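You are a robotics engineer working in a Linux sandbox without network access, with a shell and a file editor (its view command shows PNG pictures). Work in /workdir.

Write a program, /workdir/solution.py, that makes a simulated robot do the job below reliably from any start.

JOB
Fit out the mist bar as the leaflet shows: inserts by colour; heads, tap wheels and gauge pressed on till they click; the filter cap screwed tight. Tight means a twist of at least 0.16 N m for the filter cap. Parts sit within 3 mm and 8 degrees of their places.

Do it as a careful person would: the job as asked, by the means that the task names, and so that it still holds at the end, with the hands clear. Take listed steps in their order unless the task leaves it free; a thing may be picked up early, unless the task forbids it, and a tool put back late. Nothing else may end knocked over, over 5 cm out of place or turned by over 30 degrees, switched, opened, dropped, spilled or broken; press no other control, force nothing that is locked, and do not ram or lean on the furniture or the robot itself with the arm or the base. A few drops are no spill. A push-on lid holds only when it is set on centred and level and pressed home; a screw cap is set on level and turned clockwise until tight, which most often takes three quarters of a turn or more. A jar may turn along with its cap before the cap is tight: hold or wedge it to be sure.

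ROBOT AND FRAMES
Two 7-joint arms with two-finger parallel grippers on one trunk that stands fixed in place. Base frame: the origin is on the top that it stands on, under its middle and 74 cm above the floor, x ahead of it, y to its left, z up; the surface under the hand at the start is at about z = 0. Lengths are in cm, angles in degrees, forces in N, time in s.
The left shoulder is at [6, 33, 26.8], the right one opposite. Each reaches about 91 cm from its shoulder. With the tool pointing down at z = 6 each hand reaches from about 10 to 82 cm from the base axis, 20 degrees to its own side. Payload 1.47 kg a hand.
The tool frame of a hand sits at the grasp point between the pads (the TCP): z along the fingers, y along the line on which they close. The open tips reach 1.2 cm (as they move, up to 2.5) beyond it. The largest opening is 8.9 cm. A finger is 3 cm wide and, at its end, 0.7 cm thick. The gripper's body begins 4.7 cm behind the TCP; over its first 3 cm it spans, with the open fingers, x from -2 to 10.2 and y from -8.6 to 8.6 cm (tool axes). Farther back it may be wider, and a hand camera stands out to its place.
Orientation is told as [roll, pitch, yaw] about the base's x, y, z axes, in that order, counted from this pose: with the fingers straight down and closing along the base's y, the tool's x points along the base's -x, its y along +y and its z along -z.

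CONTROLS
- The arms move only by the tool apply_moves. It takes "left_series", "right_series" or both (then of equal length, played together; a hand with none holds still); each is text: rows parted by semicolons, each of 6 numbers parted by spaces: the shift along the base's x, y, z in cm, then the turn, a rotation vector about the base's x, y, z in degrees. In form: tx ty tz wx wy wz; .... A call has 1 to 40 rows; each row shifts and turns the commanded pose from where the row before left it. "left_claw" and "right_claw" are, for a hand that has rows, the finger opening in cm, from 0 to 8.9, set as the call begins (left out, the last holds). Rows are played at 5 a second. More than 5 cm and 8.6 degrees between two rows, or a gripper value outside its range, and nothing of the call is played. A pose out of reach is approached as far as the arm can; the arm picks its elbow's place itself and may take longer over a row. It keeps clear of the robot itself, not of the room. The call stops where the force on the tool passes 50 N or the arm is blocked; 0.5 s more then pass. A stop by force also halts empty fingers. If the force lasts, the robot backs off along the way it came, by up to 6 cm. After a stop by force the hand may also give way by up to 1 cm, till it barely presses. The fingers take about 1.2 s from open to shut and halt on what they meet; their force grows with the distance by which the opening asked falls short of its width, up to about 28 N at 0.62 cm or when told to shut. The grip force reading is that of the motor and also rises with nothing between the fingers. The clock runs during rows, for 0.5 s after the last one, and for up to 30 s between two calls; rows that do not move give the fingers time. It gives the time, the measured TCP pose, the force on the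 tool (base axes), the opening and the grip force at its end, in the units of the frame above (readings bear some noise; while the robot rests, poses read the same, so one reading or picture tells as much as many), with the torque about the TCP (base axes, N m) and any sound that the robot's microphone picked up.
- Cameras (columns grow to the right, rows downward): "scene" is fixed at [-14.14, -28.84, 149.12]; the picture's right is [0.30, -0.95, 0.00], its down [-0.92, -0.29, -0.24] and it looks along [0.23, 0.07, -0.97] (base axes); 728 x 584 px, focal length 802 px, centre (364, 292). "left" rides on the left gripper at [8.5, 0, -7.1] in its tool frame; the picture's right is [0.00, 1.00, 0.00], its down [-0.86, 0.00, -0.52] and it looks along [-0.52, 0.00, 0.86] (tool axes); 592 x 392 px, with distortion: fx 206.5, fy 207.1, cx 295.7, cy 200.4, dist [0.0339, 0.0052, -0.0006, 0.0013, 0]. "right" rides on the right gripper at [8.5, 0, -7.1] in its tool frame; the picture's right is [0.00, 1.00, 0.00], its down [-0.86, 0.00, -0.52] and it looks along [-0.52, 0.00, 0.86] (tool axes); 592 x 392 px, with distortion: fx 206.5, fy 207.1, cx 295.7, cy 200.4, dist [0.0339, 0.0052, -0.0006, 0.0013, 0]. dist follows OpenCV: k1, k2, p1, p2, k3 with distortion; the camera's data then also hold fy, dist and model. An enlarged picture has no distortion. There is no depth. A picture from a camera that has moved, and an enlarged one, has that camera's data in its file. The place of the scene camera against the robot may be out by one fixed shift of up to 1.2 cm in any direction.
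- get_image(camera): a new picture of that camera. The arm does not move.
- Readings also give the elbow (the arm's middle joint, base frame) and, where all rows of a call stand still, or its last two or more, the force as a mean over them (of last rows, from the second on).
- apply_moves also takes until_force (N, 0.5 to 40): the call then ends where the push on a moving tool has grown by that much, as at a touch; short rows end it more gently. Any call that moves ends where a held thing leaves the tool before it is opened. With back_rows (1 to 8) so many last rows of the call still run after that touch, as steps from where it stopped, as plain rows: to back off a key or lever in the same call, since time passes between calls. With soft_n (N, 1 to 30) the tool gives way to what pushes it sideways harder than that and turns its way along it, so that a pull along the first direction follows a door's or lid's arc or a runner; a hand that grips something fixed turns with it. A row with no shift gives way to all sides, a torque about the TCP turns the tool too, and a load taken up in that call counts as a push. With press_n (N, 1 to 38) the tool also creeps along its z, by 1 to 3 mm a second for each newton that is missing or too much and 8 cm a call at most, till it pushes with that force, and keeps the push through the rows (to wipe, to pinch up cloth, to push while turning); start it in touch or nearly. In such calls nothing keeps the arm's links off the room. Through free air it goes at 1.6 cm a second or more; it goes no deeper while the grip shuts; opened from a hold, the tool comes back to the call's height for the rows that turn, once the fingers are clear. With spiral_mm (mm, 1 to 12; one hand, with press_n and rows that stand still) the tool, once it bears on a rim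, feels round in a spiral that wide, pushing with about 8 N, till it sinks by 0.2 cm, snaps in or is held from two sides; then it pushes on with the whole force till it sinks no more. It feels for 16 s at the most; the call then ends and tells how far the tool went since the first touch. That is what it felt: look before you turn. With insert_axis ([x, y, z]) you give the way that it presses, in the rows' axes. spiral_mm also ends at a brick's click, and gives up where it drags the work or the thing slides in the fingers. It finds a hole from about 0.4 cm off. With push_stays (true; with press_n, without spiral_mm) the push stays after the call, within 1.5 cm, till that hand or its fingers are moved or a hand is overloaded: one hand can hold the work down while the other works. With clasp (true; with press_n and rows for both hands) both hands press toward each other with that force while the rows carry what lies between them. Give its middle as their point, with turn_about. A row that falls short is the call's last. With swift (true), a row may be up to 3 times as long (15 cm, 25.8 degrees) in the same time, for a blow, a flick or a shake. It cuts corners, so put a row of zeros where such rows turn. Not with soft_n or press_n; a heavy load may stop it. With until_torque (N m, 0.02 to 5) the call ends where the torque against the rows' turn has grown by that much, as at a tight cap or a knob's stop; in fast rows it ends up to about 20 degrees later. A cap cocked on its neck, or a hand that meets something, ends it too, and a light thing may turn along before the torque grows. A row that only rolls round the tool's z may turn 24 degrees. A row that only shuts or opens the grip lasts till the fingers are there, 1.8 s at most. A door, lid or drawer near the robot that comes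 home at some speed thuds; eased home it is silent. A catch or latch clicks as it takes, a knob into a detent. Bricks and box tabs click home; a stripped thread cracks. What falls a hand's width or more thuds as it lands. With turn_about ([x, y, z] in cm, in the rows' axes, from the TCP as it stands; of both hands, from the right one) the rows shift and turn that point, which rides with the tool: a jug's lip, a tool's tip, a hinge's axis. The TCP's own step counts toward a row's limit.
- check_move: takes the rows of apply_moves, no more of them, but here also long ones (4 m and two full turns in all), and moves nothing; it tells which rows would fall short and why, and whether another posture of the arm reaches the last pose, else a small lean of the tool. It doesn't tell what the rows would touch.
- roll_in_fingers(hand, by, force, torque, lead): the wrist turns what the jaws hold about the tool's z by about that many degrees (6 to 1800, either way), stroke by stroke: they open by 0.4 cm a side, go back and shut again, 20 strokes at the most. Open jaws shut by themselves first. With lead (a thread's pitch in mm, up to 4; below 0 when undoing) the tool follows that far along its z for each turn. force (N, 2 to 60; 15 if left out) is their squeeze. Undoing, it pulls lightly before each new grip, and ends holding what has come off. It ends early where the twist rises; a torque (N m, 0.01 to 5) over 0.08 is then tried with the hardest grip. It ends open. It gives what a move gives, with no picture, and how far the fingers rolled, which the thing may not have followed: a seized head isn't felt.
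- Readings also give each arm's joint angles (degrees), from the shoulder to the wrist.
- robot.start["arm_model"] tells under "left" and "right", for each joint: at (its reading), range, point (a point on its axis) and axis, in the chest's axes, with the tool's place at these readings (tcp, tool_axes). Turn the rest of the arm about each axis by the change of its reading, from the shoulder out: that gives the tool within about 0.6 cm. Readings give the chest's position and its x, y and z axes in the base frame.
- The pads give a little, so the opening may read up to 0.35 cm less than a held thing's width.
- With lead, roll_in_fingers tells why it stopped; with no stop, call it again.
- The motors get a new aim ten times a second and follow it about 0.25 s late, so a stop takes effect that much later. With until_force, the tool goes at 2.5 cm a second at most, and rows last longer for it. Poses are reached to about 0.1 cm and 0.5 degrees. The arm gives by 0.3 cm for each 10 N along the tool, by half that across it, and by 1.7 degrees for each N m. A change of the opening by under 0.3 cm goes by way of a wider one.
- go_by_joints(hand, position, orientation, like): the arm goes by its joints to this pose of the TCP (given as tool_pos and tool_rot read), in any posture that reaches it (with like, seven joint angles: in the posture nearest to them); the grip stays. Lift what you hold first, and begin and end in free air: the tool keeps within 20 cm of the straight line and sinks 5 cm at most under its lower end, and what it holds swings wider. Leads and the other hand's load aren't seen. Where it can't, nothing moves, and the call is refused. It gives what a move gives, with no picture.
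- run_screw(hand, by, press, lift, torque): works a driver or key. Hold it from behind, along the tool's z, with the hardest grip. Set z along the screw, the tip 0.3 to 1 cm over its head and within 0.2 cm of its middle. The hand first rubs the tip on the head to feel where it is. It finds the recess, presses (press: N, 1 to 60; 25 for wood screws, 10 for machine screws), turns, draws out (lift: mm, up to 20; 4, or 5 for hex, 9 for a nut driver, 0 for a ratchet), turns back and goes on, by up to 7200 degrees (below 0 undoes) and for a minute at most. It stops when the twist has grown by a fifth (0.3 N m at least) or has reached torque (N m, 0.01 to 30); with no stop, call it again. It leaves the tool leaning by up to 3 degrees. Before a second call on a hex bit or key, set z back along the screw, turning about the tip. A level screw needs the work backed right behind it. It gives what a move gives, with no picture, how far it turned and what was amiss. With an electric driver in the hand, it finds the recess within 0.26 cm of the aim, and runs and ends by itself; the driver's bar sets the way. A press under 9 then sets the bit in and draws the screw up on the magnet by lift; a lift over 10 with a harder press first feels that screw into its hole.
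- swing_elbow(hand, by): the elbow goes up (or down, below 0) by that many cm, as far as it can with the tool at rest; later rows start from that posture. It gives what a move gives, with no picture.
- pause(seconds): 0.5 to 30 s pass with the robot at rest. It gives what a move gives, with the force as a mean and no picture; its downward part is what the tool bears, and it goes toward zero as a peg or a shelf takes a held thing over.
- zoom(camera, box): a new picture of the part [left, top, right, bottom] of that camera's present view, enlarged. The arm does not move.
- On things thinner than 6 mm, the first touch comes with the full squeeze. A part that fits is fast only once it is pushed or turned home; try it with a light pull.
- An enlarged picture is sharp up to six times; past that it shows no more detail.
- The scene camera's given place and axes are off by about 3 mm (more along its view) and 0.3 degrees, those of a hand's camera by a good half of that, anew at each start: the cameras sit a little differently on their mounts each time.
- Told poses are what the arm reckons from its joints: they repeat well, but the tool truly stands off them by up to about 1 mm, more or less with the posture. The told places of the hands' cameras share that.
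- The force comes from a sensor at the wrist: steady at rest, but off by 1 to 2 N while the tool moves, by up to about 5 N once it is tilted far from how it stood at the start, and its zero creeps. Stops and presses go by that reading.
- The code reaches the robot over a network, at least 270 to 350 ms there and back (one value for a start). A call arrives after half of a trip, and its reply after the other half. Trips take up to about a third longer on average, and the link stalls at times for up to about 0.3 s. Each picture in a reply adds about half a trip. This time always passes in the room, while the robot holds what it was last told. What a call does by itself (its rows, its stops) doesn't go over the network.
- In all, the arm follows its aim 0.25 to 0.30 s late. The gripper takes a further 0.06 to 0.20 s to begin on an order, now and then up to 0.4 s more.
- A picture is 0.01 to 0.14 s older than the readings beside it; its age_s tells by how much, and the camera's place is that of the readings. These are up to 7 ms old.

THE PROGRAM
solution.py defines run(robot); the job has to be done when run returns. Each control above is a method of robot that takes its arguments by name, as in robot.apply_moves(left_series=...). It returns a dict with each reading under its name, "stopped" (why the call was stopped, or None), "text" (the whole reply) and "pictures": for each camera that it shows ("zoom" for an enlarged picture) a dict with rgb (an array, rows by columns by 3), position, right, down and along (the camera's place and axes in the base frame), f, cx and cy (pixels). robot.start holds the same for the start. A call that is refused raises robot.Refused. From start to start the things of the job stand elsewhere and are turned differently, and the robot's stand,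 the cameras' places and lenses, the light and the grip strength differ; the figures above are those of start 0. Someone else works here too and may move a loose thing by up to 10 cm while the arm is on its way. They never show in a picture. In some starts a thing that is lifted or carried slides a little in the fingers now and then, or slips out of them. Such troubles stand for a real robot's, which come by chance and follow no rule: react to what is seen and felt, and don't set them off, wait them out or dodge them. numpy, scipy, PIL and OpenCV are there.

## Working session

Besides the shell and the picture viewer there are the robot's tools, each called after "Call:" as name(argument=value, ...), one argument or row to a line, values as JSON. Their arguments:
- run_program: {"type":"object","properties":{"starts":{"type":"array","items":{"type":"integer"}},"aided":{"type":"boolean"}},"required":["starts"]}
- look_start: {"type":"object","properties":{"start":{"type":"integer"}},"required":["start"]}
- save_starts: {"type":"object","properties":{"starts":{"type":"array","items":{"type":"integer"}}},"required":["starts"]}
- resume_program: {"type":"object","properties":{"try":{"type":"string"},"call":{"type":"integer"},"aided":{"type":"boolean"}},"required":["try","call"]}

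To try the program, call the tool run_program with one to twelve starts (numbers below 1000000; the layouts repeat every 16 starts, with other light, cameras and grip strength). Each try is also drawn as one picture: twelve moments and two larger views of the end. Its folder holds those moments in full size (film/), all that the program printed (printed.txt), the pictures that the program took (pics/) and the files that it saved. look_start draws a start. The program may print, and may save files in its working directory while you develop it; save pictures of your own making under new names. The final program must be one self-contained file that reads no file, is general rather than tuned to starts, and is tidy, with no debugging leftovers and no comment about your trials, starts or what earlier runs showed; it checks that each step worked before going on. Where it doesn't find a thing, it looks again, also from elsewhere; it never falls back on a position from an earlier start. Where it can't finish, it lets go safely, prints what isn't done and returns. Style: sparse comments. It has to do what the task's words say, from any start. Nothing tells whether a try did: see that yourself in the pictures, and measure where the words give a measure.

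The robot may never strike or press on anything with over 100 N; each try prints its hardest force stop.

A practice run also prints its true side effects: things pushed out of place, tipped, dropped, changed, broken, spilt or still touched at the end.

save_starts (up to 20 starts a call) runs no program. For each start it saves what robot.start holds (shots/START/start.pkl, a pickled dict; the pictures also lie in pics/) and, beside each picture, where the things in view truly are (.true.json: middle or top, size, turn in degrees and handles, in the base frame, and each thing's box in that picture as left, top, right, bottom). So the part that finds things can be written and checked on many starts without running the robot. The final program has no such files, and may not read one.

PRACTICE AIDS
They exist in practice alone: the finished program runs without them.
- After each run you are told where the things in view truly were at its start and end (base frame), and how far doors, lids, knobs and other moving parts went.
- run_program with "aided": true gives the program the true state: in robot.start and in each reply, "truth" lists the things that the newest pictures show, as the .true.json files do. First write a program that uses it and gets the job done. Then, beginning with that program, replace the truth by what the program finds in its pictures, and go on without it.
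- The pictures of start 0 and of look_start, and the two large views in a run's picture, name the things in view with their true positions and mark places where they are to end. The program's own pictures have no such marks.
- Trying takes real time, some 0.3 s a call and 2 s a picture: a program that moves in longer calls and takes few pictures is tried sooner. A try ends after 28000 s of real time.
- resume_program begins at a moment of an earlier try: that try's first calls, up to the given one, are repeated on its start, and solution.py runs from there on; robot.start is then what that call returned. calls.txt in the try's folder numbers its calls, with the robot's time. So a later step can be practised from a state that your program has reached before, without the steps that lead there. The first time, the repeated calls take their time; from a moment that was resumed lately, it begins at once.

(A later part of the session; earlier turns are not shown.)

```bash
cd /workdir; python3 -c "
import json,pickle
for i in range(16):
    d=pickle.load(open(f'shots/{i}/start.pkl','rb'))
    print(i,d['left_tool_pos'],d['left_tool_rot'],d['right_tool_pos'],d['right_tool_rot'],d['chest position'],d['arm_model']['left']['point'][0],d['arm_model']['right']['point'][0])
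    for c,p in d['pictures'].items(): print('   ',c,p['position'].round(1),p['along'].round(2),p['f'],p['cx'],p['cy'],p['rgb'].shape,p.get('dist'))
"
```

```text
0 [38.81, 5.4, 33.11] [0.0, 0.0, 0.0] [43.73, -36.81, 26.58] [0.0, 0.0, 0.0] [0.01, -0.01, 26.8] [6.0, 33.0, 0.0] [6.0, -33.0, 0.0]
    scene [-14.1 -28.8 149.1] [ 0.23  0.07 -0.97] 802.3 364.0 292.0 (584, 728, 3) None
    right [ 35.3 -36.7  33.6] [ 0.52  0.   -0.86] 206.5 295.7 200.4 (392, 592, 3) [ 0.0339  0.0052 -0.0006  0.0013  0.    ]
    left [30.2  5.4 40.1] [ 0.52  0.   -0.86] 206.5 295.7 200.4 (392, 592, 3) [ 0.0339  0.0052 -0.0006  0.0013  0.    ]
1 [36.9, 50.2, 33.81] [-0.1, 0.0, 0.0] [46.23, 2.03, 27.7] [0.0, 0.0, 0.0] [0.02, -0.01, 26.81] [6.0, 33.0, 0.0] [6.0, -33.0, 0.0]
    scene [ -4.4   5.9 107.5] [ 0.28 -0.01 -0.96] 709.7 364.0 292.0 (584, 728, 3) None
    right [37.9  2.  34.8] [ 0.52  0.   -0.86] 206.5 295.7 200.4 (392, 592, 3) [ 0.0339  0.0052 -0.0006  0.0013  0.    ]
    left [28.4 50.3 40.8] [ 0.52  0.   -0.86] 206.5 295.7 200.4 (392, 592, 3) [ 0.0339  0.0052 -0.0006  0.0013  0.    ]
2 [39.64, 50.36, 30.14] [0.1, -0.1, 0.0] [38.89, 4.85, 28.92] [0.1, 0.0, 0.0] [0.01, 0.02, 26.79] [6.0, 33.0, 0.0] [6.0, -33.0, 0.0]
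    scene [-12.3 129.8  66.1] [ 0.3  -0.85 -0.43] 802.3 364.0 292.0 (584, 728, 3) None
    right [30.4  5.  36. ] [ 0.52  0.   -0.86] 206.5 295.7 200.4 (392, 592, 3) [ 0.0339  0.0052 -0.0006  0.0013  0.    ]
    left [31.1 50.3 37.2] [ 0.52  0.   -0.86] 206.5 295.7 200.4 (392, 592, 3) [ 0.0339  0.0052 -0.0006  0.0013  0.    ]
3 [47.41, 37.45, 27.32] [0.0, 0.0, 0.0] [54.48, -8.51, 27.54] [-0.1, 0.0, 0.0] [-0.0, 0.01, 26.8] [6.0, 33.0, 0.0] [6.0, -33.0, 0.0]
    scene [  1.3 -81.6  48. ] [ 0.23  0.87 -0.43] 693.1 364.0 292.0 (584, 728, 3) None
    right [45.9 -8.6 34.6] [ 0.52 -0.   -0.86] 206.5 295.7 200.4 (392, 592, 3) [ 0.0339  0.0052 -0.0006  0.0013  0.    ]
    left [39.  37.5 34.3] [ 0.52  0.   -0.86] 206.5 295.7 200.4 (392, 592, 3) [ 0.0339  0.0052 -0.0006  0.0013  0.    ]
4 [37.93, 49.74, 35.83] [0.1, 0.1, -0.1] [38.39, 7.58, 31.96] [0.0, 0.0, 0.0] [0.02, 0.0, 26.8] [6.0, 33.0, 0.0] [6.0, -33.0, 0.0]
    scene [-82.1 211.   77.7] [ 0.51 -0.81 -0.29] 802.3 364.0 292.0 (584, 728, 3) None
    right [29.8  7.6 39. ] [ 0.52  0.   -0.86] 206.5 295.7 200.4 (392, 592, 3) [ 0.0339  0.0052 -0.0006  0.0013  0.    ]
    left [29.5 49.8 42.9] [ 0.52  0.   -0.86] 206.5 295.7 200.4 (392, 592, 3) [ 0.0339  0.0052 -0.0006  0.0013  0.    ]
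5 [37.24, 12.06, 31.17] [0.0, 0.0, 0.0] [54.14, -28.26, 24.84] [0.0, -0.1, 0.0] [0.01, 0.01, 26.81] [6.0, 33.0, 0.0] [6.0, -33.0, 0.0]
    scene [-10.7 -94.3  47.5] [ 0.4   0.82 -0.41] 646.7 364.0 292.0 (584, 728, 3) None
    right [ 45.7 -28.2  31.9] [ 0.52  0.   -0.86] 206.5 295.7 200.4 (392, 592, 3) [ 0.0339  0.0052 -0.0006  0.0013  0.    ]
    left [28.6 12.1 38.2] [ 0.52  0.   -0.86] 206.5 295.7 200.4 (392, 592, 3) [ 0.0339  0.0052 -0.0006  0.0013  0.    ]
6 [37.94, 9.57, 31.33] [0.0, 0.0, 0.0] [45.05, -26.61, 25.46] [0.0, 0.0, 0.0] [-0.02, 0.0, 26.8] [6.0, 33.0, 0.0] [6.0, -33.0, 0.0]
    scene [ -13.7 -122.4   47.6] [ 0.37  0.88 -0.29] 802.3 364.0 292.0 (584, 728, 3) None
    right [ 36.4 -26.6  32.6] [ 0.52 -0.   -0.86] 206.5 295.7 200.4 (392, 592, 3) [ 0.0339  0.0052 -0.0006  0.0013  0.    ]
    left [29.5  9.5 38.4] [ 0.52 -0.   -0.86] 206.5 295.7 200.4 (392, 592, 3) [ 0.0339  0.0052 -0.0006  0.0013  0.    ]
7 [42.3, 39.76, 33.7] [0.0, 0.0, 0.1] [46.04, -4.71, 35.44] [0.0, 0.0, 0.1] [0.0, -0.01, 26.8] [6.0, 33.0, 0.0] [6.0, -33.0, 0.0]
    scene [  8.4 -85.4  33.5] [ 0.14  0.96 -0.25] 652.0 364.0 292.0 (584, 728, 3) None
    right [37.4 -4.8 42.5] [ 0.52  0.   -0.86] 206.5 295.7 200.4 (392, 592, 3) [ 0.0339  0.0052 -0.0006  0.0013  0.    ]
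    left [33.9 39.7 40.7] [ 0.52  0.   -0.86] 206.5 295.7 200.4 (392, 592, 3) [ 0.0339  0.0052 -0.0006  0.0013  0.    ]
8 [38.21, 26.12, 35.12] [0.0, 0.0, 0.0] [54.96, -33.04, 17.9] [0.0, 0.0, -0.1] [-0.02, -0.0, 26.81] [6.0, 33.0, 0.0] [6.0, -33.0, 0.0]
    scene [ 11.8 -92.9  34.9] [ 0.2   0.94 -0.28] 682.1 364.0 292.0 (584, 728, 3) None
    right [ 46.4 -32.9  25. ] [ 0.52 -0.   -0.86] 206.5 295.7 200.4 (392, 592, 3) [ 0.0339  0.0052 -0.0006  0.0013  0.    ]
    left [29.7 26.  42.2] [ 0.52  0.   -0.86] 206.5 295.7 200.4 (392, 592, 3) [ 0.0339  0.0052 -0.0006  0.0013  0.    ]
9 [42.49, 38.46, 24.99] [0.0, 0.0, 0.0] [46.2, -2.77, 26.67] [0.0, -0.1, 0.1] [-0.02, -0.01, 26.79] [6.0, 33.0, 0.0] [6.0, -33.0, 0.0]
    scene [  2.4  -4.9 111. ] [ 0.16  0.06 -0.98] 634.8 364.0 292.0 (584, 728, 3) None
    right [37.8 -2.8 33.7] [ 0.52  0.   -0.86] 206.5 295.7 200.4 (392, 592, 3) [ 0.0339  0.0052 -0.0006  0.0013  0.    ]
    left [33.9 38.5 32. ] [ 0.52  0.   -0.86] 206.5 295.7 200.4 (392, 592, 3) [ 0.0339  0.0052 -0.0006  0.0013  0.    ]
10 [44.63, 25.36, 26.32] [0.0, 0.0, 0.0] [36.99, -12.97, 32.94] [0.2, -0.1, 0.0] [0.01, -0.01, 26.8] [6.0, 33.0, 0.0] [6.0, -33.0, 0.0]
    scene [ -1.2  20.4 106.6] [ 0.29 -0.2  -0.94] 624.5 364.0 292.0 (584, 728, 3) None
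    right [ 28.5 -12.8  40. ] [ 0.52  0.   -0.85] 206.5 295.7 200.4 (392, 592, 3) [ 0.0339  0.0052 -0.0006  0.0013  0.    ]
    left [36.1 25.3 33.4] [ 0.52  0.   -0.86] 206.5 295.7 200.4 (392, 592, 3) [ 0.0339  0.0052 -0.0006  0.0013  0.    ]
11 [35.12, 50.82, 35.78] [0.0, -0.1, 0.0] [46.28, 0.21, 29.6] [0.0, 0.0, 0.0] [0.0, 0.01, 26.79] [6.0, 33.0, 0.0] [6.0, -33.0, 0.0]
    scene [  3.4 109.6  50. ] [ 0.19 -0.91 -0.38] 741.9 364.0 292.0 (584, 728, 3) None
    right [37.9  0.3 36.6] [ 0.52 -0.   -0.86] 206.5 295.7 200.4 (392, 592, 3) [ 0.0339  0.0052 -0.0006  0.0013  0.    ]
    left [26.5 50.8 42.8] [ 0.52 -0.   -0.86] 206.5 295.7 200.4 (392, 592, 3) [ 0.0339  0.0052 -0.0006  0.0013  0.    ]
12 [41.09, 49.17, 29.81] [-0.1, -0.1, 0.0] [38.95, 4.32, 33.97] [0.0, -0.1, 0.0] [0.01, -0.01, 26.8] [6.0, 33.0, 0.0] [6.0, -33.0, 0.0]
    scene [-60.2 147.5  84.7] [ 0.52 -0.74 -0.42] 802.3 364.0 292.0 (584, 728, 3) None
    right [30.6  4.3 41. ] [ 0.52 -0.   -0.86] 206.5 295.7 200.4 (392, 592, 3) [ 0.0339  0.0052 -0.0006  0.0013  0.    ]
    left [32.5 49.2 36.8] [ 0.52 -0.   -0.86] 206.5 295.7 200.4 (392, 592, 3) [ 0.0339  0.0052 -0.0006  0.0013  0.    ]
13 [42.55, 45.01, 34.91] [0.1, 0.0, 0.0] [46.25, -0.66, 27.88] [0.0, 0.0, 0.0] [-0.01, 0.0, 26.81] [6.0, 33.0, 0.0] [6.0, -33.0, 0.0]
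    scene [  6.5 -11.6 111.3] [ 0.18  0.27 -0.95] 652.3 364.0 292.0 (584, 728, 3) None
    right [37.9 -0.7 34.9] [ 0.52 -0.   -0.86] 206.5 295.7 200.4 (392, 592, 3) [ 0.0339  0.0052 -0.0006  0.0013  0.    ]
    left [33.9 45.  41.9] [ 0.52  0.   -0.86] 206.5 295.7 200.4 (392, 592, 3) [ 0.0339  0.0052 -0.0006  0.0013  0.    ]
14 [34.48, 18.66, 35.56] [0.0, -0.1, 0.0] [38.57, -6.98, 29.18] [0.0, 0.0, -0.1] [0.0, -0.0, 26.8] [6.0, 33.0, 0.0] [6.0, -33.0, 0.0]
    scene [-12.7 -91.   42.5] [ 0.42  0.83 -0.36] 624.7 364.0 292.0 (584, 728, 3) None
    right [30.2 -7.  36.3] [ 0.52 -0.   -0.86] 206.5 295.7 200.4 (392, 592, 3) [ 0.0339  0.0052 -0.0006  0.0013  0.    ]
    left [25.9 18.7 42.6] [ 0.52 -0.   -0.86] 206.5 295.7 200.4 (392, 592, 3) [ 0.0339  0.0052 -0.0006  0.0013  0.    ]
15 [38.98, 3.71, 31.47] [0.0, 0.0, 0.1] [43.61, -25.0, 33.9] [0.0, 0.1, 0.1] [-0.0, -0.0, 26.82] [6.0, 33.0, 0.0] [6.0, -33.0, 0.0]
    scene [ -5.3 -94.6  53.7] [ 0.35  0.79 -0.5 ] 665.3 364.0 292.0 (584, 728, 3) None
    right [ 35.1 -25.2  41. ] [ 0.52  0.   -0.86] 206.5 295.7 200.4 (392, 592, 3) [ 0.0339  0.0052 -0.0006  0.0013  0.    ]
    left [30.6  3.8 38.5] [ 0.52  0.   -0.86] 206.5 295.7 200.4 (392, 592, 3) [ 0.0339  0.0052 -0.0006  0.0013  0.    ]
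```

View /workdir/runs/002_start1/pics/000_scene.png

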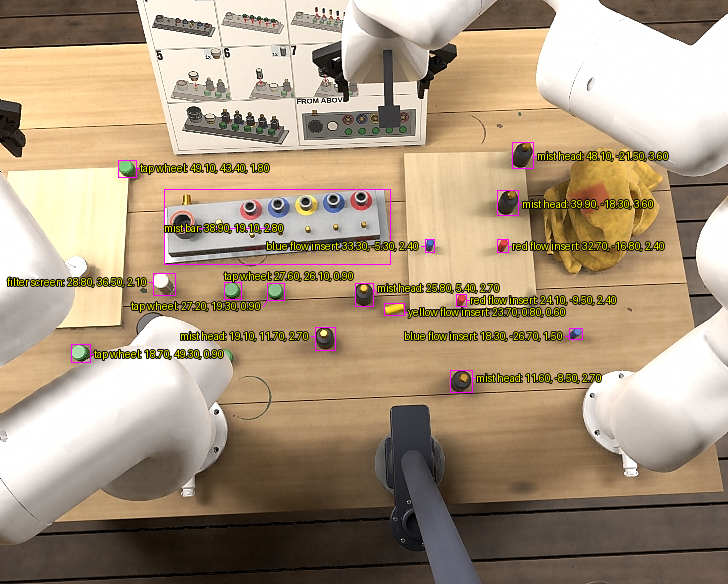

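```bash
cd /workdir; cat > solution.py <<'EOF'
import numpy as np
def run(robot):
    print({k:v for k,v in robot.start.items() if k not in('pictures','text','arm_model')})
    r=robot.apply_moves(right_series="0 -4 2 0 0 0;"*8+"0 0 0 0 0 0", left_series="0 4 0 0 0 0;"*8+"0 0 0 0 0 0")
    print(r['text']); print(list(r.keys())); print(list(r['pictures'].keys()))
    for b in ([160,0,440,225],[160,60,300,172],[290,60,430,172],[160,0,300,100],[290,0,430,100],[155,175,275,271],[275,175,395,271]):
        r=robot.zoom(camera='scene',box=b)
        print(r['text']); print({k:(v if k!='rgb' else v.shape) for k,v in r['pictures']['zoom'].items()})
    r=robot.get_image(camera='scene')
    print(r['text'])
    print(r.get('truth'))
EOF
```

```text
(no output)
```

Call:
run_program(
  starts=[1],
  aided=true,
)

```text
start 1: the program ran to its end; ended at 7 s after 9 calls; force stops 0; side effects: none; picture: runs/003_start1/film.png
truly, at the start (base frame, cm): mist bar middle [38.9, 19.1, 2.8], turned -87.0 degrees; red flow insert middle [24.1, -9.5, 2.4], turned 88.0 degrees; blue flow insert middle [33.3, -5.3, 2.4], turned -91.0 degrees; yellow flow insert middle [23.7, 0.8, 0.6], turned -166.0 degrees; blue flow insert middle [18.3, -26.7, 1.5], turned -173.0 degrees; red flow insert middle [32.7, -16.8, 2.4], turned -129.0 degrees; filter screen middle [28.8, 36.5, 2.1], turned -132.0 degrees; mist head middle [48.1, -21.5, 3.6], turned -82.0 degrees; tap wheel middle [27.6, 26.1, 0.9], turned -19.0 degrees; mist head middle [39.9, -18.3, 3.6], turned 103.0 degrees; tap wheel middle [49.1, 43.4, 1.8], turned -8.0 degrees; mist head middle [19.1, 11.7, 2.7], turned 59.0 degrees; tap wheel middle [27.2, 19.3, 0.9], turned 18.0 degrees; mist head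 middle [11.6, -8.5, 2.7], turned -105.0 degrees; tap wheel middle [18.7, 49.3, 0.9], turned -20.0 degrees; mist head middle [25.8, 5.4, 2.7], turned 115.0 degrees
truly, at the end (base frame, cm): mist bar middle [38.9, 19.1, 2.8], turned -87.0 degrees; red flow insert middle [24.1, -9.5, 2.4], turned 88.0 degrees; blue flow insert middle [33.3, -5.3, 2.4], turned -91.0 degrees; yellow flow insert middle [23.7, 0.8, 0.6], turned -166.0 degrees; blue flow insert middle [18.3, -26.7, 1.5], turned -173.0 degrees; red flow insert middle [32.7, -16.8, 2.4], turned -129.0 degrees; filter screen middle [28.8, 36.5, 2.1], turned -132.0 degrees; mist head middle [48.1, -21.5, 3.6], turned -82.0 degrees; tap wheel middle [27.6, 26.1, 0.9], turned -19.0 degrees; mist head middle [39.9, -18.3, 3.6], turned 103.0 degrees; tap wheel middle [49.1, 43.4, 1.8], turned -8.0 degrees; mist head middle [19.1, 11.7, 2.7], turned 59.0 degrees; tap wheel middle [27.2, 19.3, 0.9], turned 18.0 degrees; mist head middle [11.6, -8.5, 2.7], turned -105.0 degrees; mist head middle [25.8, 5.4, 2.7], turned 115.0 degrees; tap wheel middle [17.0, 27.1, 0.9], turned -168.0 degrees
0.0129, -0.9607]), 'f': 4305.3, 'cx': 1267.9, 'cy': 710.6, 'age_s': 0.091, 'rgb': (584, 728, 3)}
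6.07 times; it has an f, cx and cy of its own
{'position': array([ -4.45,   5.92, 107.51]), 'right': array([-0.0463, -0.9989,  0.    ]), 'down': array([-0.9596,  0.0445, -0.2777]), 'along': array([ 0.2774, -0.0129, -0.9607]), 'f': 4305.3, 'cx': 539.9, 'cy': 710.6, 'age_s': 0.08, 'rgb': (584, 728, 3)}
taken
[{'name': 'mist bar', 'centre': [38.9, 19.1, 2.8], 'size': [36.0, 10.8, 5.6], 'yaw': -87.0, 'tilt': 0, 'foot_top_z': [0.0, 5.6]}, {'name': 'red flow insert', 'centre': [24.1, -9.5, 2.4], 'size': [1.2, 1.2, 3.0], 'yaw': 88.0, 'tilt': 0, 'foot_top_z': [0.9, 3.9]}, {'name': 'blue flow insert', 'centre': [33.3, -5.3, 2.4], 'size': [1.2, 1.2, 3.0], 'yaw': -91.0, 'tilt': 0, 'foot_top_z': [0.9, 3.9]}, {'name': 'yellow flow insert', 'centre': [23.7, 0.8, 0.6], 'size': [1.2, 1.2, 3.0], 'yaw': -166.0, 'tilt': 90, 'foot_top_z': [-0.2, 1.5]}, {'name': 'blue flow insert', 'centre': [18.3, -26.7, 1.5], 'size': [1.2, 1.2, 3.0], 'yaw': -173.0, 'tilt': 0, 'foot_top_z': [0.0, 3.0]}, {'name': 'red flow insert', 'centre': [32.7, -16.8, 2.4], 'size': [1.2, 1.2, 3.0], 'yaw': -129.0, 'tilt': 0, 'foot_top_z': [0.9, 3.9]}, {'name': 'filter screen', 'centre': [28.8, 36.5, 2.1], 'size': [2.4, 2.4, 4.2], 'yaw': -132.0, 'tilt': 0, 'foot_top_z': [0.0, 4.2]}, {'name': 'mist head', 'centre': [48.1, -21.5, 3.6], 'size': [2.8, 2.8, 5.4], 'yaw': -82.0, 'tilt': 0, 'foot_top_z': [0.9, 6.3]}, {'name': 'tap wheel', 'centre': [27.6, 26.1, 0.9], 'size': [2.4, 2.4, 1.7], 'yaw': -19.0, 'tilt': 0, 'foot_top_z': [0.0, 1.7]}, {'name': 'mist head', 'centre': [39.9, -18.3, 3.6], 'size': [2.8, 2.8, 5.4], 'yaw': 103.0, 'tilt': 0, 'foot_top_z': [0.9, 6.3]}, {'name': 'tap wheel', 'centre': [49.1, 43.4, 1.8], 'size': [2.4, 2.4, 1.7], 'yaw': -8.0, 'tilt': 0, 'foot_top_z': [0.9, 2.6]}, {'name': 'mist head', 'centre': [19.1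, 11.7, 2.7], 'size': [2.8, 2.8, 5.4], 'yaw': 59.0, 'tilt': 0, 'foot_top_z': [0.0, 5.4]}, {'name': 'tap wheel', 'centre': [27.2, 19.3, 0.9], 'size': [2.4, 2.4, 1.7], 'yaw': 18.0, 'tilt': 0, 'foot_top_z': [0.0, 1.7]}, {'name': 'mist head', 'centre': [11.6, -8.5, 2.7], 'size': [2.8, 2.8, 5.4], 'yaw': -105.0, 'tilt': 0, 'foot_top_z': [0.0, 5.4]}, {'name': 'mist head', 'centre': [25.8, 5.4, 2.7], 'size': [2.8, 2.8, 5.4], 'yaw': 115.0, 'tilt': 0, 'foot_top_z': [0.0, 5.4]}, {'name': 'tap wheel', 'centre': [17.0, 27.1, 0.9], 'size': [2.4, 2.4, 1.7], 'yaw': -168.0, 'tilt': 0, 'foot_top_z': [0.0, 1.7]}]
```

```bash
cd /workdir; ls runs/003_start1 runs/003_start1/pics; head -c 3500 runs/003_start1/printed.txt | tail -c 1800; echo; grep -n -m3 "^\[" runs/003_start1/printed.txt | cut -c1-900; cat runs/003_start1/calls.txt | cut -c1-200; python3 -c "
import cv2, numpy as np, glob
fs=sorted(glob.glob('runs/003_start1/pics/*zoom*.png')); print(fs)
ims=[cv2.resize(cv2.imread(f),(728,584)) for f in fs[1:]]
cv2.imwrite('/tmp/m.png',np.vstack([np.hstack([ims[2],ims[3]]),np.hstack([ims[0],ims[1]]),np.hstack(ims[4:6])]))
"
```

```text
runs/003_start1:
calls.txt
film
film.png
pics
printed.txt
solution.py

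runs/003_start1/pics:
000_left.json
000_left.png
000_right.json
000_right.png
000_scene.json
000_scene.png
002_zoom.json
002_zoom.png
003_zoom.json
003_zoom.png
004_zoom.json
004_zoom.png
005_zoom.json
005_zoom.png
006_zoom.json
006_zoom.png
008_zoom.json
008_zoom.png
009_zoom.json
009_zoom.png
010_scene.json
010_scene.png
, 'centre': [48.1, -21.5, 3.6], 'size': [2.8, 2.8, 5.4], 'yaw': -82.0, 'tilt': 0, 'foot_top_z': [0.9, 6.3]}, {'name': 'tap wheel', 'centre': [27.6, 26.1, 0.9], 'size': [2.4, 2.4, 1.7], 'yaw': -19.0, 'tilt': 0, 'foot_top_z': [0.0, 1.7]}, {'name': 'mist head', 'centre': [39.9, -18.3, 3.6], 'size': [2.8, 2.8, 5.4], 'yaw': 103.0, 'tilt': 0, 'foot_top_z': [0.9, 6.3]}, {'name': 'tap wheel', 'centre': [49.1, 43.4, 1.8], 'size': [2.4, 2.4, 1.7], 'yaw': -8.0, 'tilt': 0, 'foot_top_z': [0.9, 2.6]}, {'name': 'mist head', 'centre': [19.1, 11.7, 2.7], 'size': [2.8, 2.8, 5.4], 'yaw': 59.0, 'tilt': 0, 'foot_top_z': [0.0, 5.4]}, {'name': 'tap wheel', 'centre': [27.2, 19.3, 0.9], 'size': [2.4, 2.4, 1.7], 'yaw': 18.0, 'tilt': 0, 'foot_top_z': [0.0, 1.7]}, {'name': 'mist head', 'centre': [11.6, -8.5, 2.7], 'size': [2.8, 2.8, 5.4], 'yaw': -105.0, 'tilt': 0, 'foot_top_z': [0.0, 5.4]}, {'name': 'tap wheel', 'centre': [18.7, 49.3, 0.9], 'size': [2.4, 2.4, 1.7], 'yaw': -20.0, 'tilt': 0, 'foot_top_z': [0.0, 1.7]}, {'name': 'mist head', 'centre': [25.8, 5.4, 2.7], 'size': [2.8, 2.8, 5.4], 'yaw': 115.0, 'tilt': 0, 'foot_top_z': [0.0, 5.4]}]}
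clock: 2.6
left_tool_pos: [36.89, 82.25, 33.75]
left_tool_rot: [-0.1, 0.0, 0.1]
left_ft_force: [0.0, 0.2, -0.2]
left_moment: [-0.03, 0.01, 0.01]
left_finger_gap: 8.87
left_grasp_force: 0.1
left_joint angles: [-59.9, 22.6, 2.9, 69.3, -1.1, 88.3, 122.8]
left_elbow: [14.3, 46.81, 51.79]
right_tool_pos: [46.22, -30.03, 43.7]
right_tool_rot: [0.0, 0.0, 0.0]
right_ft_force: [0.1, 0.1, 0.2]
right_moment: [-0.01, 0.02, 0.0]
right_finger_gap: 8.87
right_grasp_force: 0.1
right_joint angles: [15.6, -11.0, -9.7, 94.0, -1.8, 96.9, -174.1]
right_elbow: [5.7, -34.01, 56.58]
left joints allow a turn about the tool's z of: [310.0, -50.0]
right joints allow a turn about the too
23:['stopped', 'text', 'clock', 'left_tool_pos', 'left_tool_rot', 'left_ft_force', 'left_moment', 'left_finger_gap', 'left_grasp_force', 'left_joint angles', 'left_elbow', 'right_tool_pos', 'right_tool_rot', 'right_ft_force', 'right_moment', 'right_finger_gap', 'right_grasp_force', 'right_joint angles', 'right_elbow', "left joints allow a turn about the tool's z of", "right joints allow a turn about the tool's z of", 'chest position', 'chest axes', 'truth', 'pictures']
24:[]
40:[{'name': 'mist bar', 'centre': [38.9, 19.1, 2.8], 'size': [36.0, 10.8, 5.6], 'yaw': -87.0, 'tilt': 0, 'foot_top_z': [0.0, 5.6]}, {'name': 'red flow insert', 'centre': [24.1, -9.5, 2.4], 'size': [1.2, 1.2, 3.0], 'yaw': 88.0, 'tilt': 0, 'foot_top_z': [0.9, 3.9]}, {'name': 'blue flow insert', 'centre': [33.3, -5.3, 2.4], 'size': [1.2, 1.2, 3.0], 'yaw': -91.0, 'tilt': 0, 'foot_top_z': [0.9, 3.9]}, {'name': 'yellow flow insert', 'centre': [23.7, 0.8, 0.6], 'size': [1.2, 1.2, 3.0], 'yaw': -166.0, 'tilt': 90, 'foot_top_z': [-0.2, 1.5]}, {'name': 'blue flow insert', 'centre': [18.3, -26.7, 1.5], 'size': [1.2, 1.2, 3.0], 'yaw': -173.0, 'tilt': 0, 'foot_top_z':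 [0.0, 3.0]}, {'name': 'red flow insert', 'centre': [32.7, -16.8, 2.4], 'size': [1.2, 1.2, 3.0], 'yaw': -129.0, 'tilt': 0, 'foot_top_z': [0.9, 3.9]}, {'name': 'filter screen', 'centre': [28.8, 36.5, 2.1], 'size': [2.4, 2.4, 4.2], 'yaw': 
1 2.6 s apply_moves
2 2.9 s zoom
3 3.4 s zoom
4 4.0 s zoom
5 4.5 s zoom
6 5.0 s zoom
7 5.6 s zoom
8 6.1 s zoom
9 6.7 s get_image
['runs/003_start1/pics/002_zoom.png', 'runs/003_start1/pics/003_zoom.png', 'runs/003_start1/pics/004_zoom.png', 'runs/003_start1/pics/005_zoom.png', 'runs/003_start1/pics/006_zoom.png', 'runs/003_start1/pics/008_zoom.png', 'runs/003_start1/pics/009_zoom.png']
```

View /tmp/m.png

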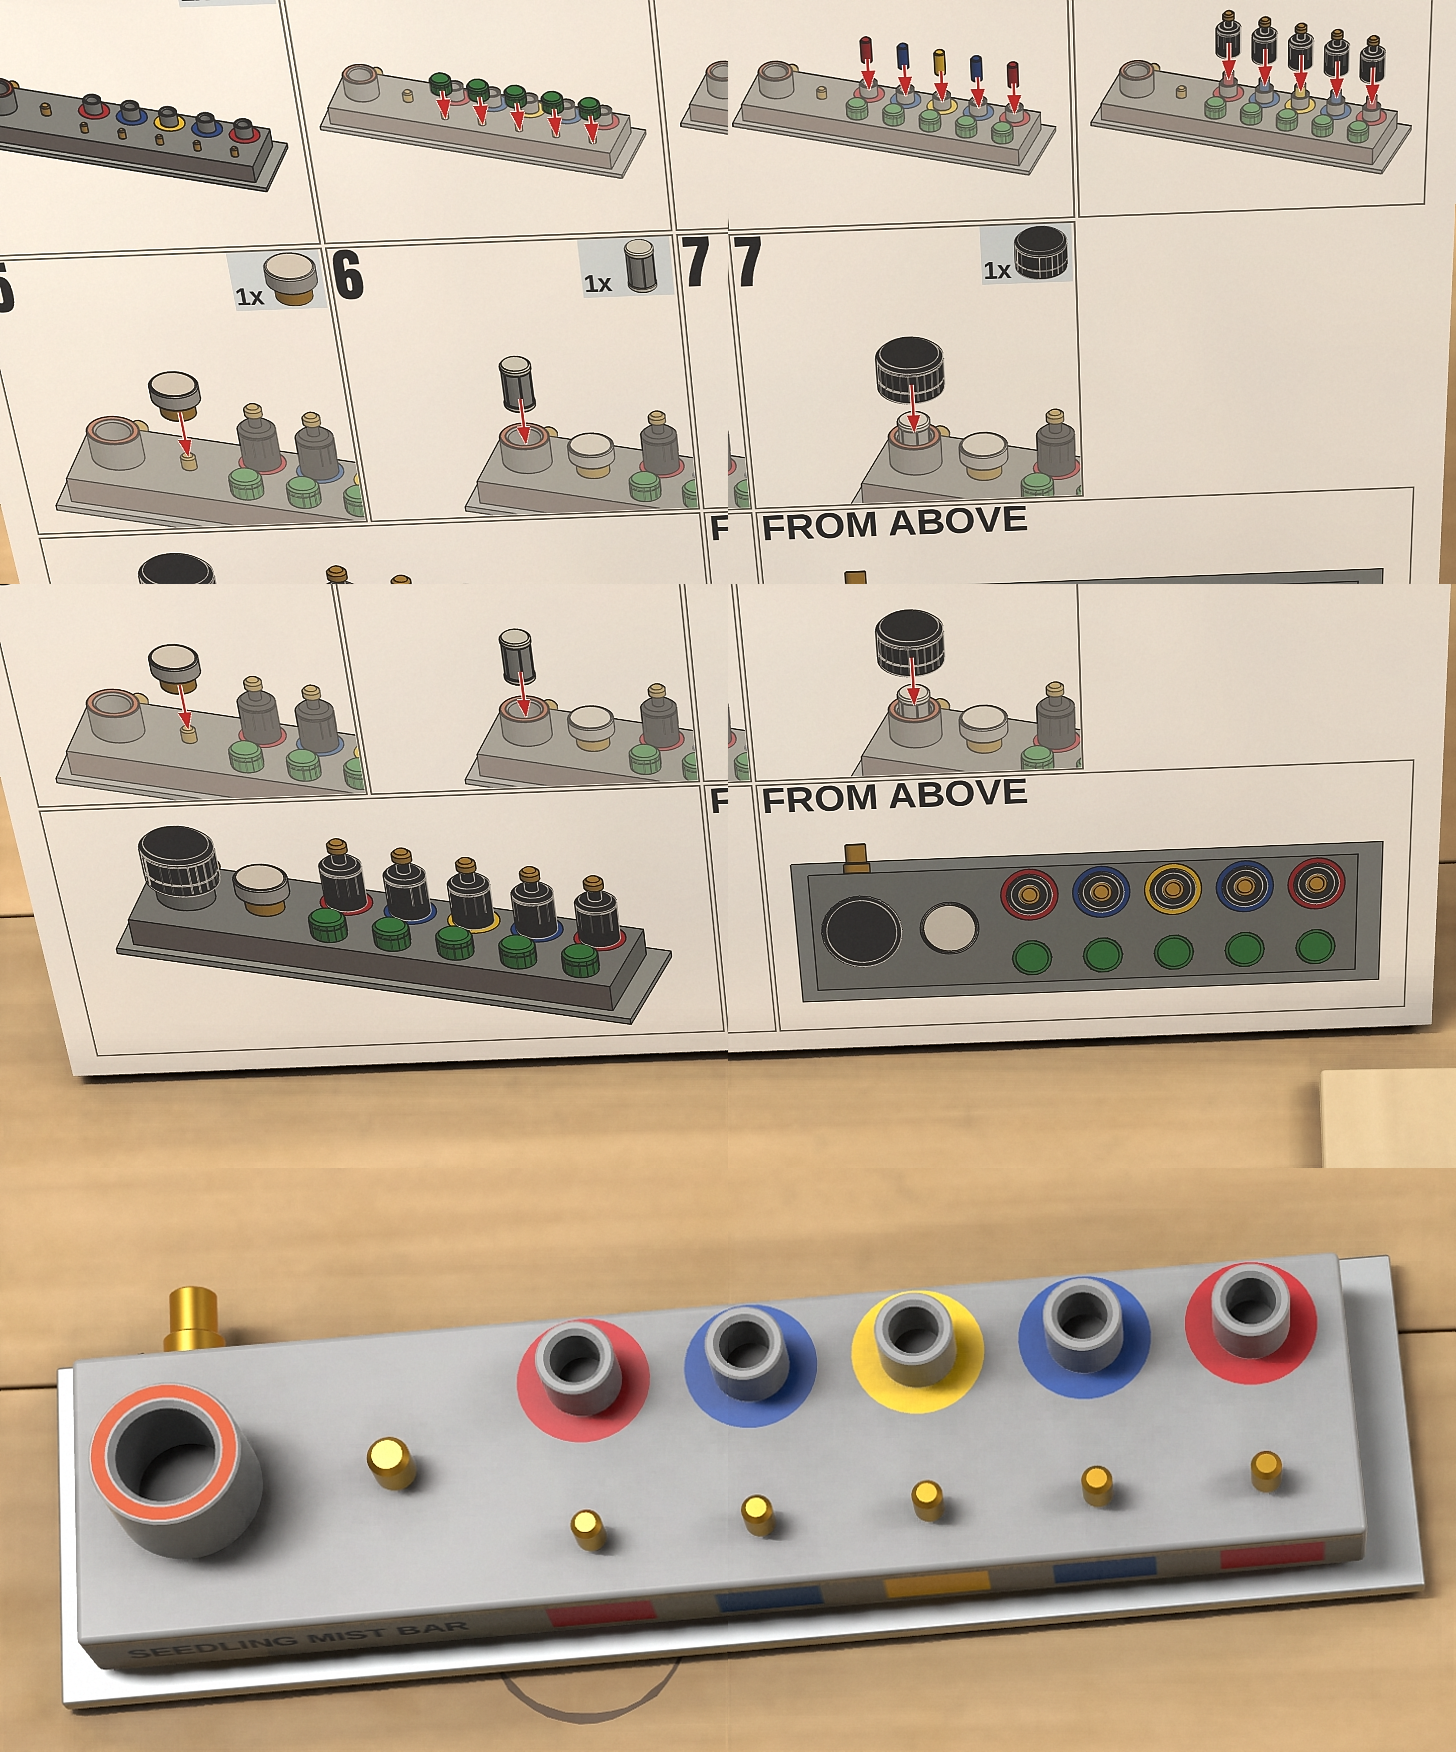

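```bash
cd /workdir; python3 -c "
import json,numpy as np
for i in range(16):
    T=[]
    for c in ('scene','left','right'):
        for x in json.load(open(f'shots/{i}/pics/000_{c}.true.json'))['things']:
            if not any(x['centre']==y['centre'] for y in T): T.append(x)
    s=''
    for x in T:
        n={'mist bar':'BAR','red flow insert':'r','blue flow insert':'b','yellow flow insert':'y','filter screen':'S','mist head':'H','tap wheel':'w','filter cap':'C','pressure gauge':'G'}.get(x['name'],x['name'])
        c=x['centre'];d=min(np.hypot(c[0]-6,c[1]-33),np.hypot(c[0]-6,c[1]+33))
        s+=f\" {n}({c[0]:.0f},{c[1]:.0f})\"+(f\"*{x['tilt']}\" if x['tilt']>5 else '')+(f'!{d:.0f}' if d<16 else '')
        if n in 'CG': print(x)
    P=np.array([x['centre'][:2] for x in T[1:]]);D=np.linalg.norm(P[:,None]-P,axis=2)+np.eye(len(P))*99
    print(i,s,'mind',np.sort(D.min(1))[:6:2].round(1))
"
python3 -c "
import cv2, numpy as np
ims=[cv2.imread(f'/workdir/shots/{i}/pics/000_{c}.png')[:270] for i in range(1,10) for c in ('left','right')]
cv2.imwrite('/tmp/m.png',np.vstack([np.hstack(ims[k*3:k*3+3]) for k in range(6)]))
"
```

```text
0  BAR(39,-9) r(14,-45)!14 b(36,-37) b(15,-50) r(36,-46) S(12,26)!10 H(56,-50)*90 w(31,35) H(46,-33) w(36,22) H(30,-46) w(25,-9) H(19,-16) w(45,20) H(20,-40)*90!15 w(12,3) mind [4.9 5.7 7.8]
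1  BAR(39,19) r(24,-10) b(33,-5) y(24,1)*90 b(18,-27)!14 r(33,-17) S(29,36) H(48,-22) w(28,26) H(40,-18) w(49,43) H(19,12) w(27,19) H(12,-8) w(19,49) H(26,5) mind [5.1 6.8 7.4]
{'name': 'filter cap', 'centre': [28.6, 14.7, 1.6], 'size': [4.9, 4.9, 3.2], 'yaw': 55.0, 'tilt': 0, 'foot_top_z': [0.0, 3.2], 'box': [345, 310, 374, 339]}
{'name': 'pressure gauge', 'centre': [30.7, 6.6, 1.4], 'size': [3.6, 3.6, 2.7], 'yaw': 30.0, 'tilt': 0, 'foot_top_z': [0.0, 2.7], 'box': [353, 293, 373, 312]}
2  BAR(43,8) b(29,-19) b(24,-30) r(33,-22) S(18,35)!12 H(46,-20) w(22,27) H(37,-29) w(37,48) w(36,40) H(22,2) w(30,58) H(33,-13) w(17,46) C(29,15) G(31,7) mind [4.7 7.3 7.5]
3  BAR(40,5) r(27,-30) b(33,-15) y(13,-19)!16 b(18,-33)!12 r(37,-31) S(49,23) H(28,-39)*90 w(30,14) H(21,11) w(49,42) H(24,4) w(33,41) H(28,-18) w(57,26) H(30,-3) mind [6.  7.  8.3]
4  BAR(41,20) r(12,-2) b(28,-6) y(24,-3) b(25,-26) r(36,-14) S(29,32) H(20,10) w(24,64)*90 H(42,-7) w(55,43) H(49,-21) w(50,57) H(53,-12)*90 w(8,60) H(32,-20) mind [5.6 6.6 9.2]
{'name': 'filter cap', 'centre': [55.7, 14.0, 1.6], 'size': [4.9, 4.9, 3.2], 'yaw': 18.0, 'tilt': 0, 'foot_top_z': [0.0, 3.2], 'box': [418, 232, 443, 254]}
5  BAR(42,-9) r(20,-48) b(30,-35) y(17,-32)!11 b(26,-56) r(30,-43) S(30,-16) H(17,-37)!11 H(39,-51) H(24,-49) w(33,42) H(54,-42) w(24,-4) H(46,-32) w(29,6) C(56,14) mind [4.7 4.7 7.2]
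6  BAR(40,-10) r(24,-40) b(23,-14) y(25,-26) b(26,-43) r(34,-39) S(48,-7) H(20,-27)!15 w(47,32)*28 H(24,-17) w(38,38) H(30,-17) w(30,-2) H(34,-34) w(28,14) H(42,-47) mind [3.9 4.3 4.7]
7  BAR(43,5) r(26,-31) b(32,-26) y(12,-15) b(18,-34)!12 r(31,-31) S(53,30) H(21,0) w(18,18) H(44,-20) w(13,41)!11 H(42,-33) w(27,18) H(29,-13) w(22,45)*26 H(16,-27)!12 mind [4.7 5.4 7.7]
8  BAR(42,0) r(15,-35)!9 b(32,-9) y(26,-29) b(26,-45) r(32,-31) S(21,7) H(30,-38) w(38,49) H(23,-1) w(47,41) H(28,-7) w(18,43)!15 H(20,-24) w(39,38) H(13,-25)!10 mind [5.1 6.8 7.2]
9  BAR(41,1) r(8,-22)!11 b(37,-28) y(23,-30) b(23,-38) r(27,-32) S(34,35) H(26,-13) w(31,48) H(18,-5) w(28,-4) H(36,-21) w(39,34) w(40,28) H(24,-25) w(21,18) mind [4.8 5.  5.4]
10  BAR(36,-4) r(25,-41) b(27,-28) y(26,-21) b(24,-50) r(26,-36) S(5,19)!14 H(20,-6) w(27,11) H(49,-46) w(19,4) H(53,-35) w(38,36) H(21,-32)!15 w(47,24) H(17,-19) mind [4.4 6.2 7. ]
11  BAR(40,10) r(21,-19)*90 b(34,-11) y(15,-9) r(28,-19) S(30,2) H(26,-7) w(18,31)!12 H(23,-14) w(28,23) H(53,-28)*90 w(18,37)!13 H(21,3) w(37,31)*29 H(26,-26) w(49,19) mind [5.3 6.  6.6]
12  BAR(39,10) b(33,-13) y(22,-10) b(27,-26) r(33,-22) S(66,29) H(60,-23) w(28,22) H(48,-19) w(18,32)!12 H(14,-23)!12 w(27,54) H(24,4) w(32,38) H(15,-14) w(27,40) mind [5.8 7.  7.6]
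13  BAR(42,10) r(30,-20) b(37,-13) y(32,-10) b(29,-30) r(35,-20) S(31,26) H(54,-24)*90 w(52,38)*90 H(29,2) w(17,20) H(9,-14) w(18,35)!12 H(22,0) H(25,-12) w(29,38) mind [4.8 5.9 6.4]
14  BAR(42,-5) r(29,-37) b(26,-15) b(19,-36)!13 r(33,-36) S(27,-10) H(31,-27) w(16,31)!11 H(53,-41)*90 w(27,23) H(16,-40)!13 w(58,22) H(13,-48) w(32,-2) H(54,-36)*90 w(37,23) mind [4.1 4.5 4.6]
15  BAR(38,-11) r(27,-44) b(29,-34) y(24,-33) b(16,-50) r(31,-47) S(25,-8) H(23,-27) w(25,6) H(38,-36) w(33,38) H(35,-42) H(48,-51) w(46,30) H(54,-46)*90 w(21,-0) mind [4.9 5.6 6. ]
```

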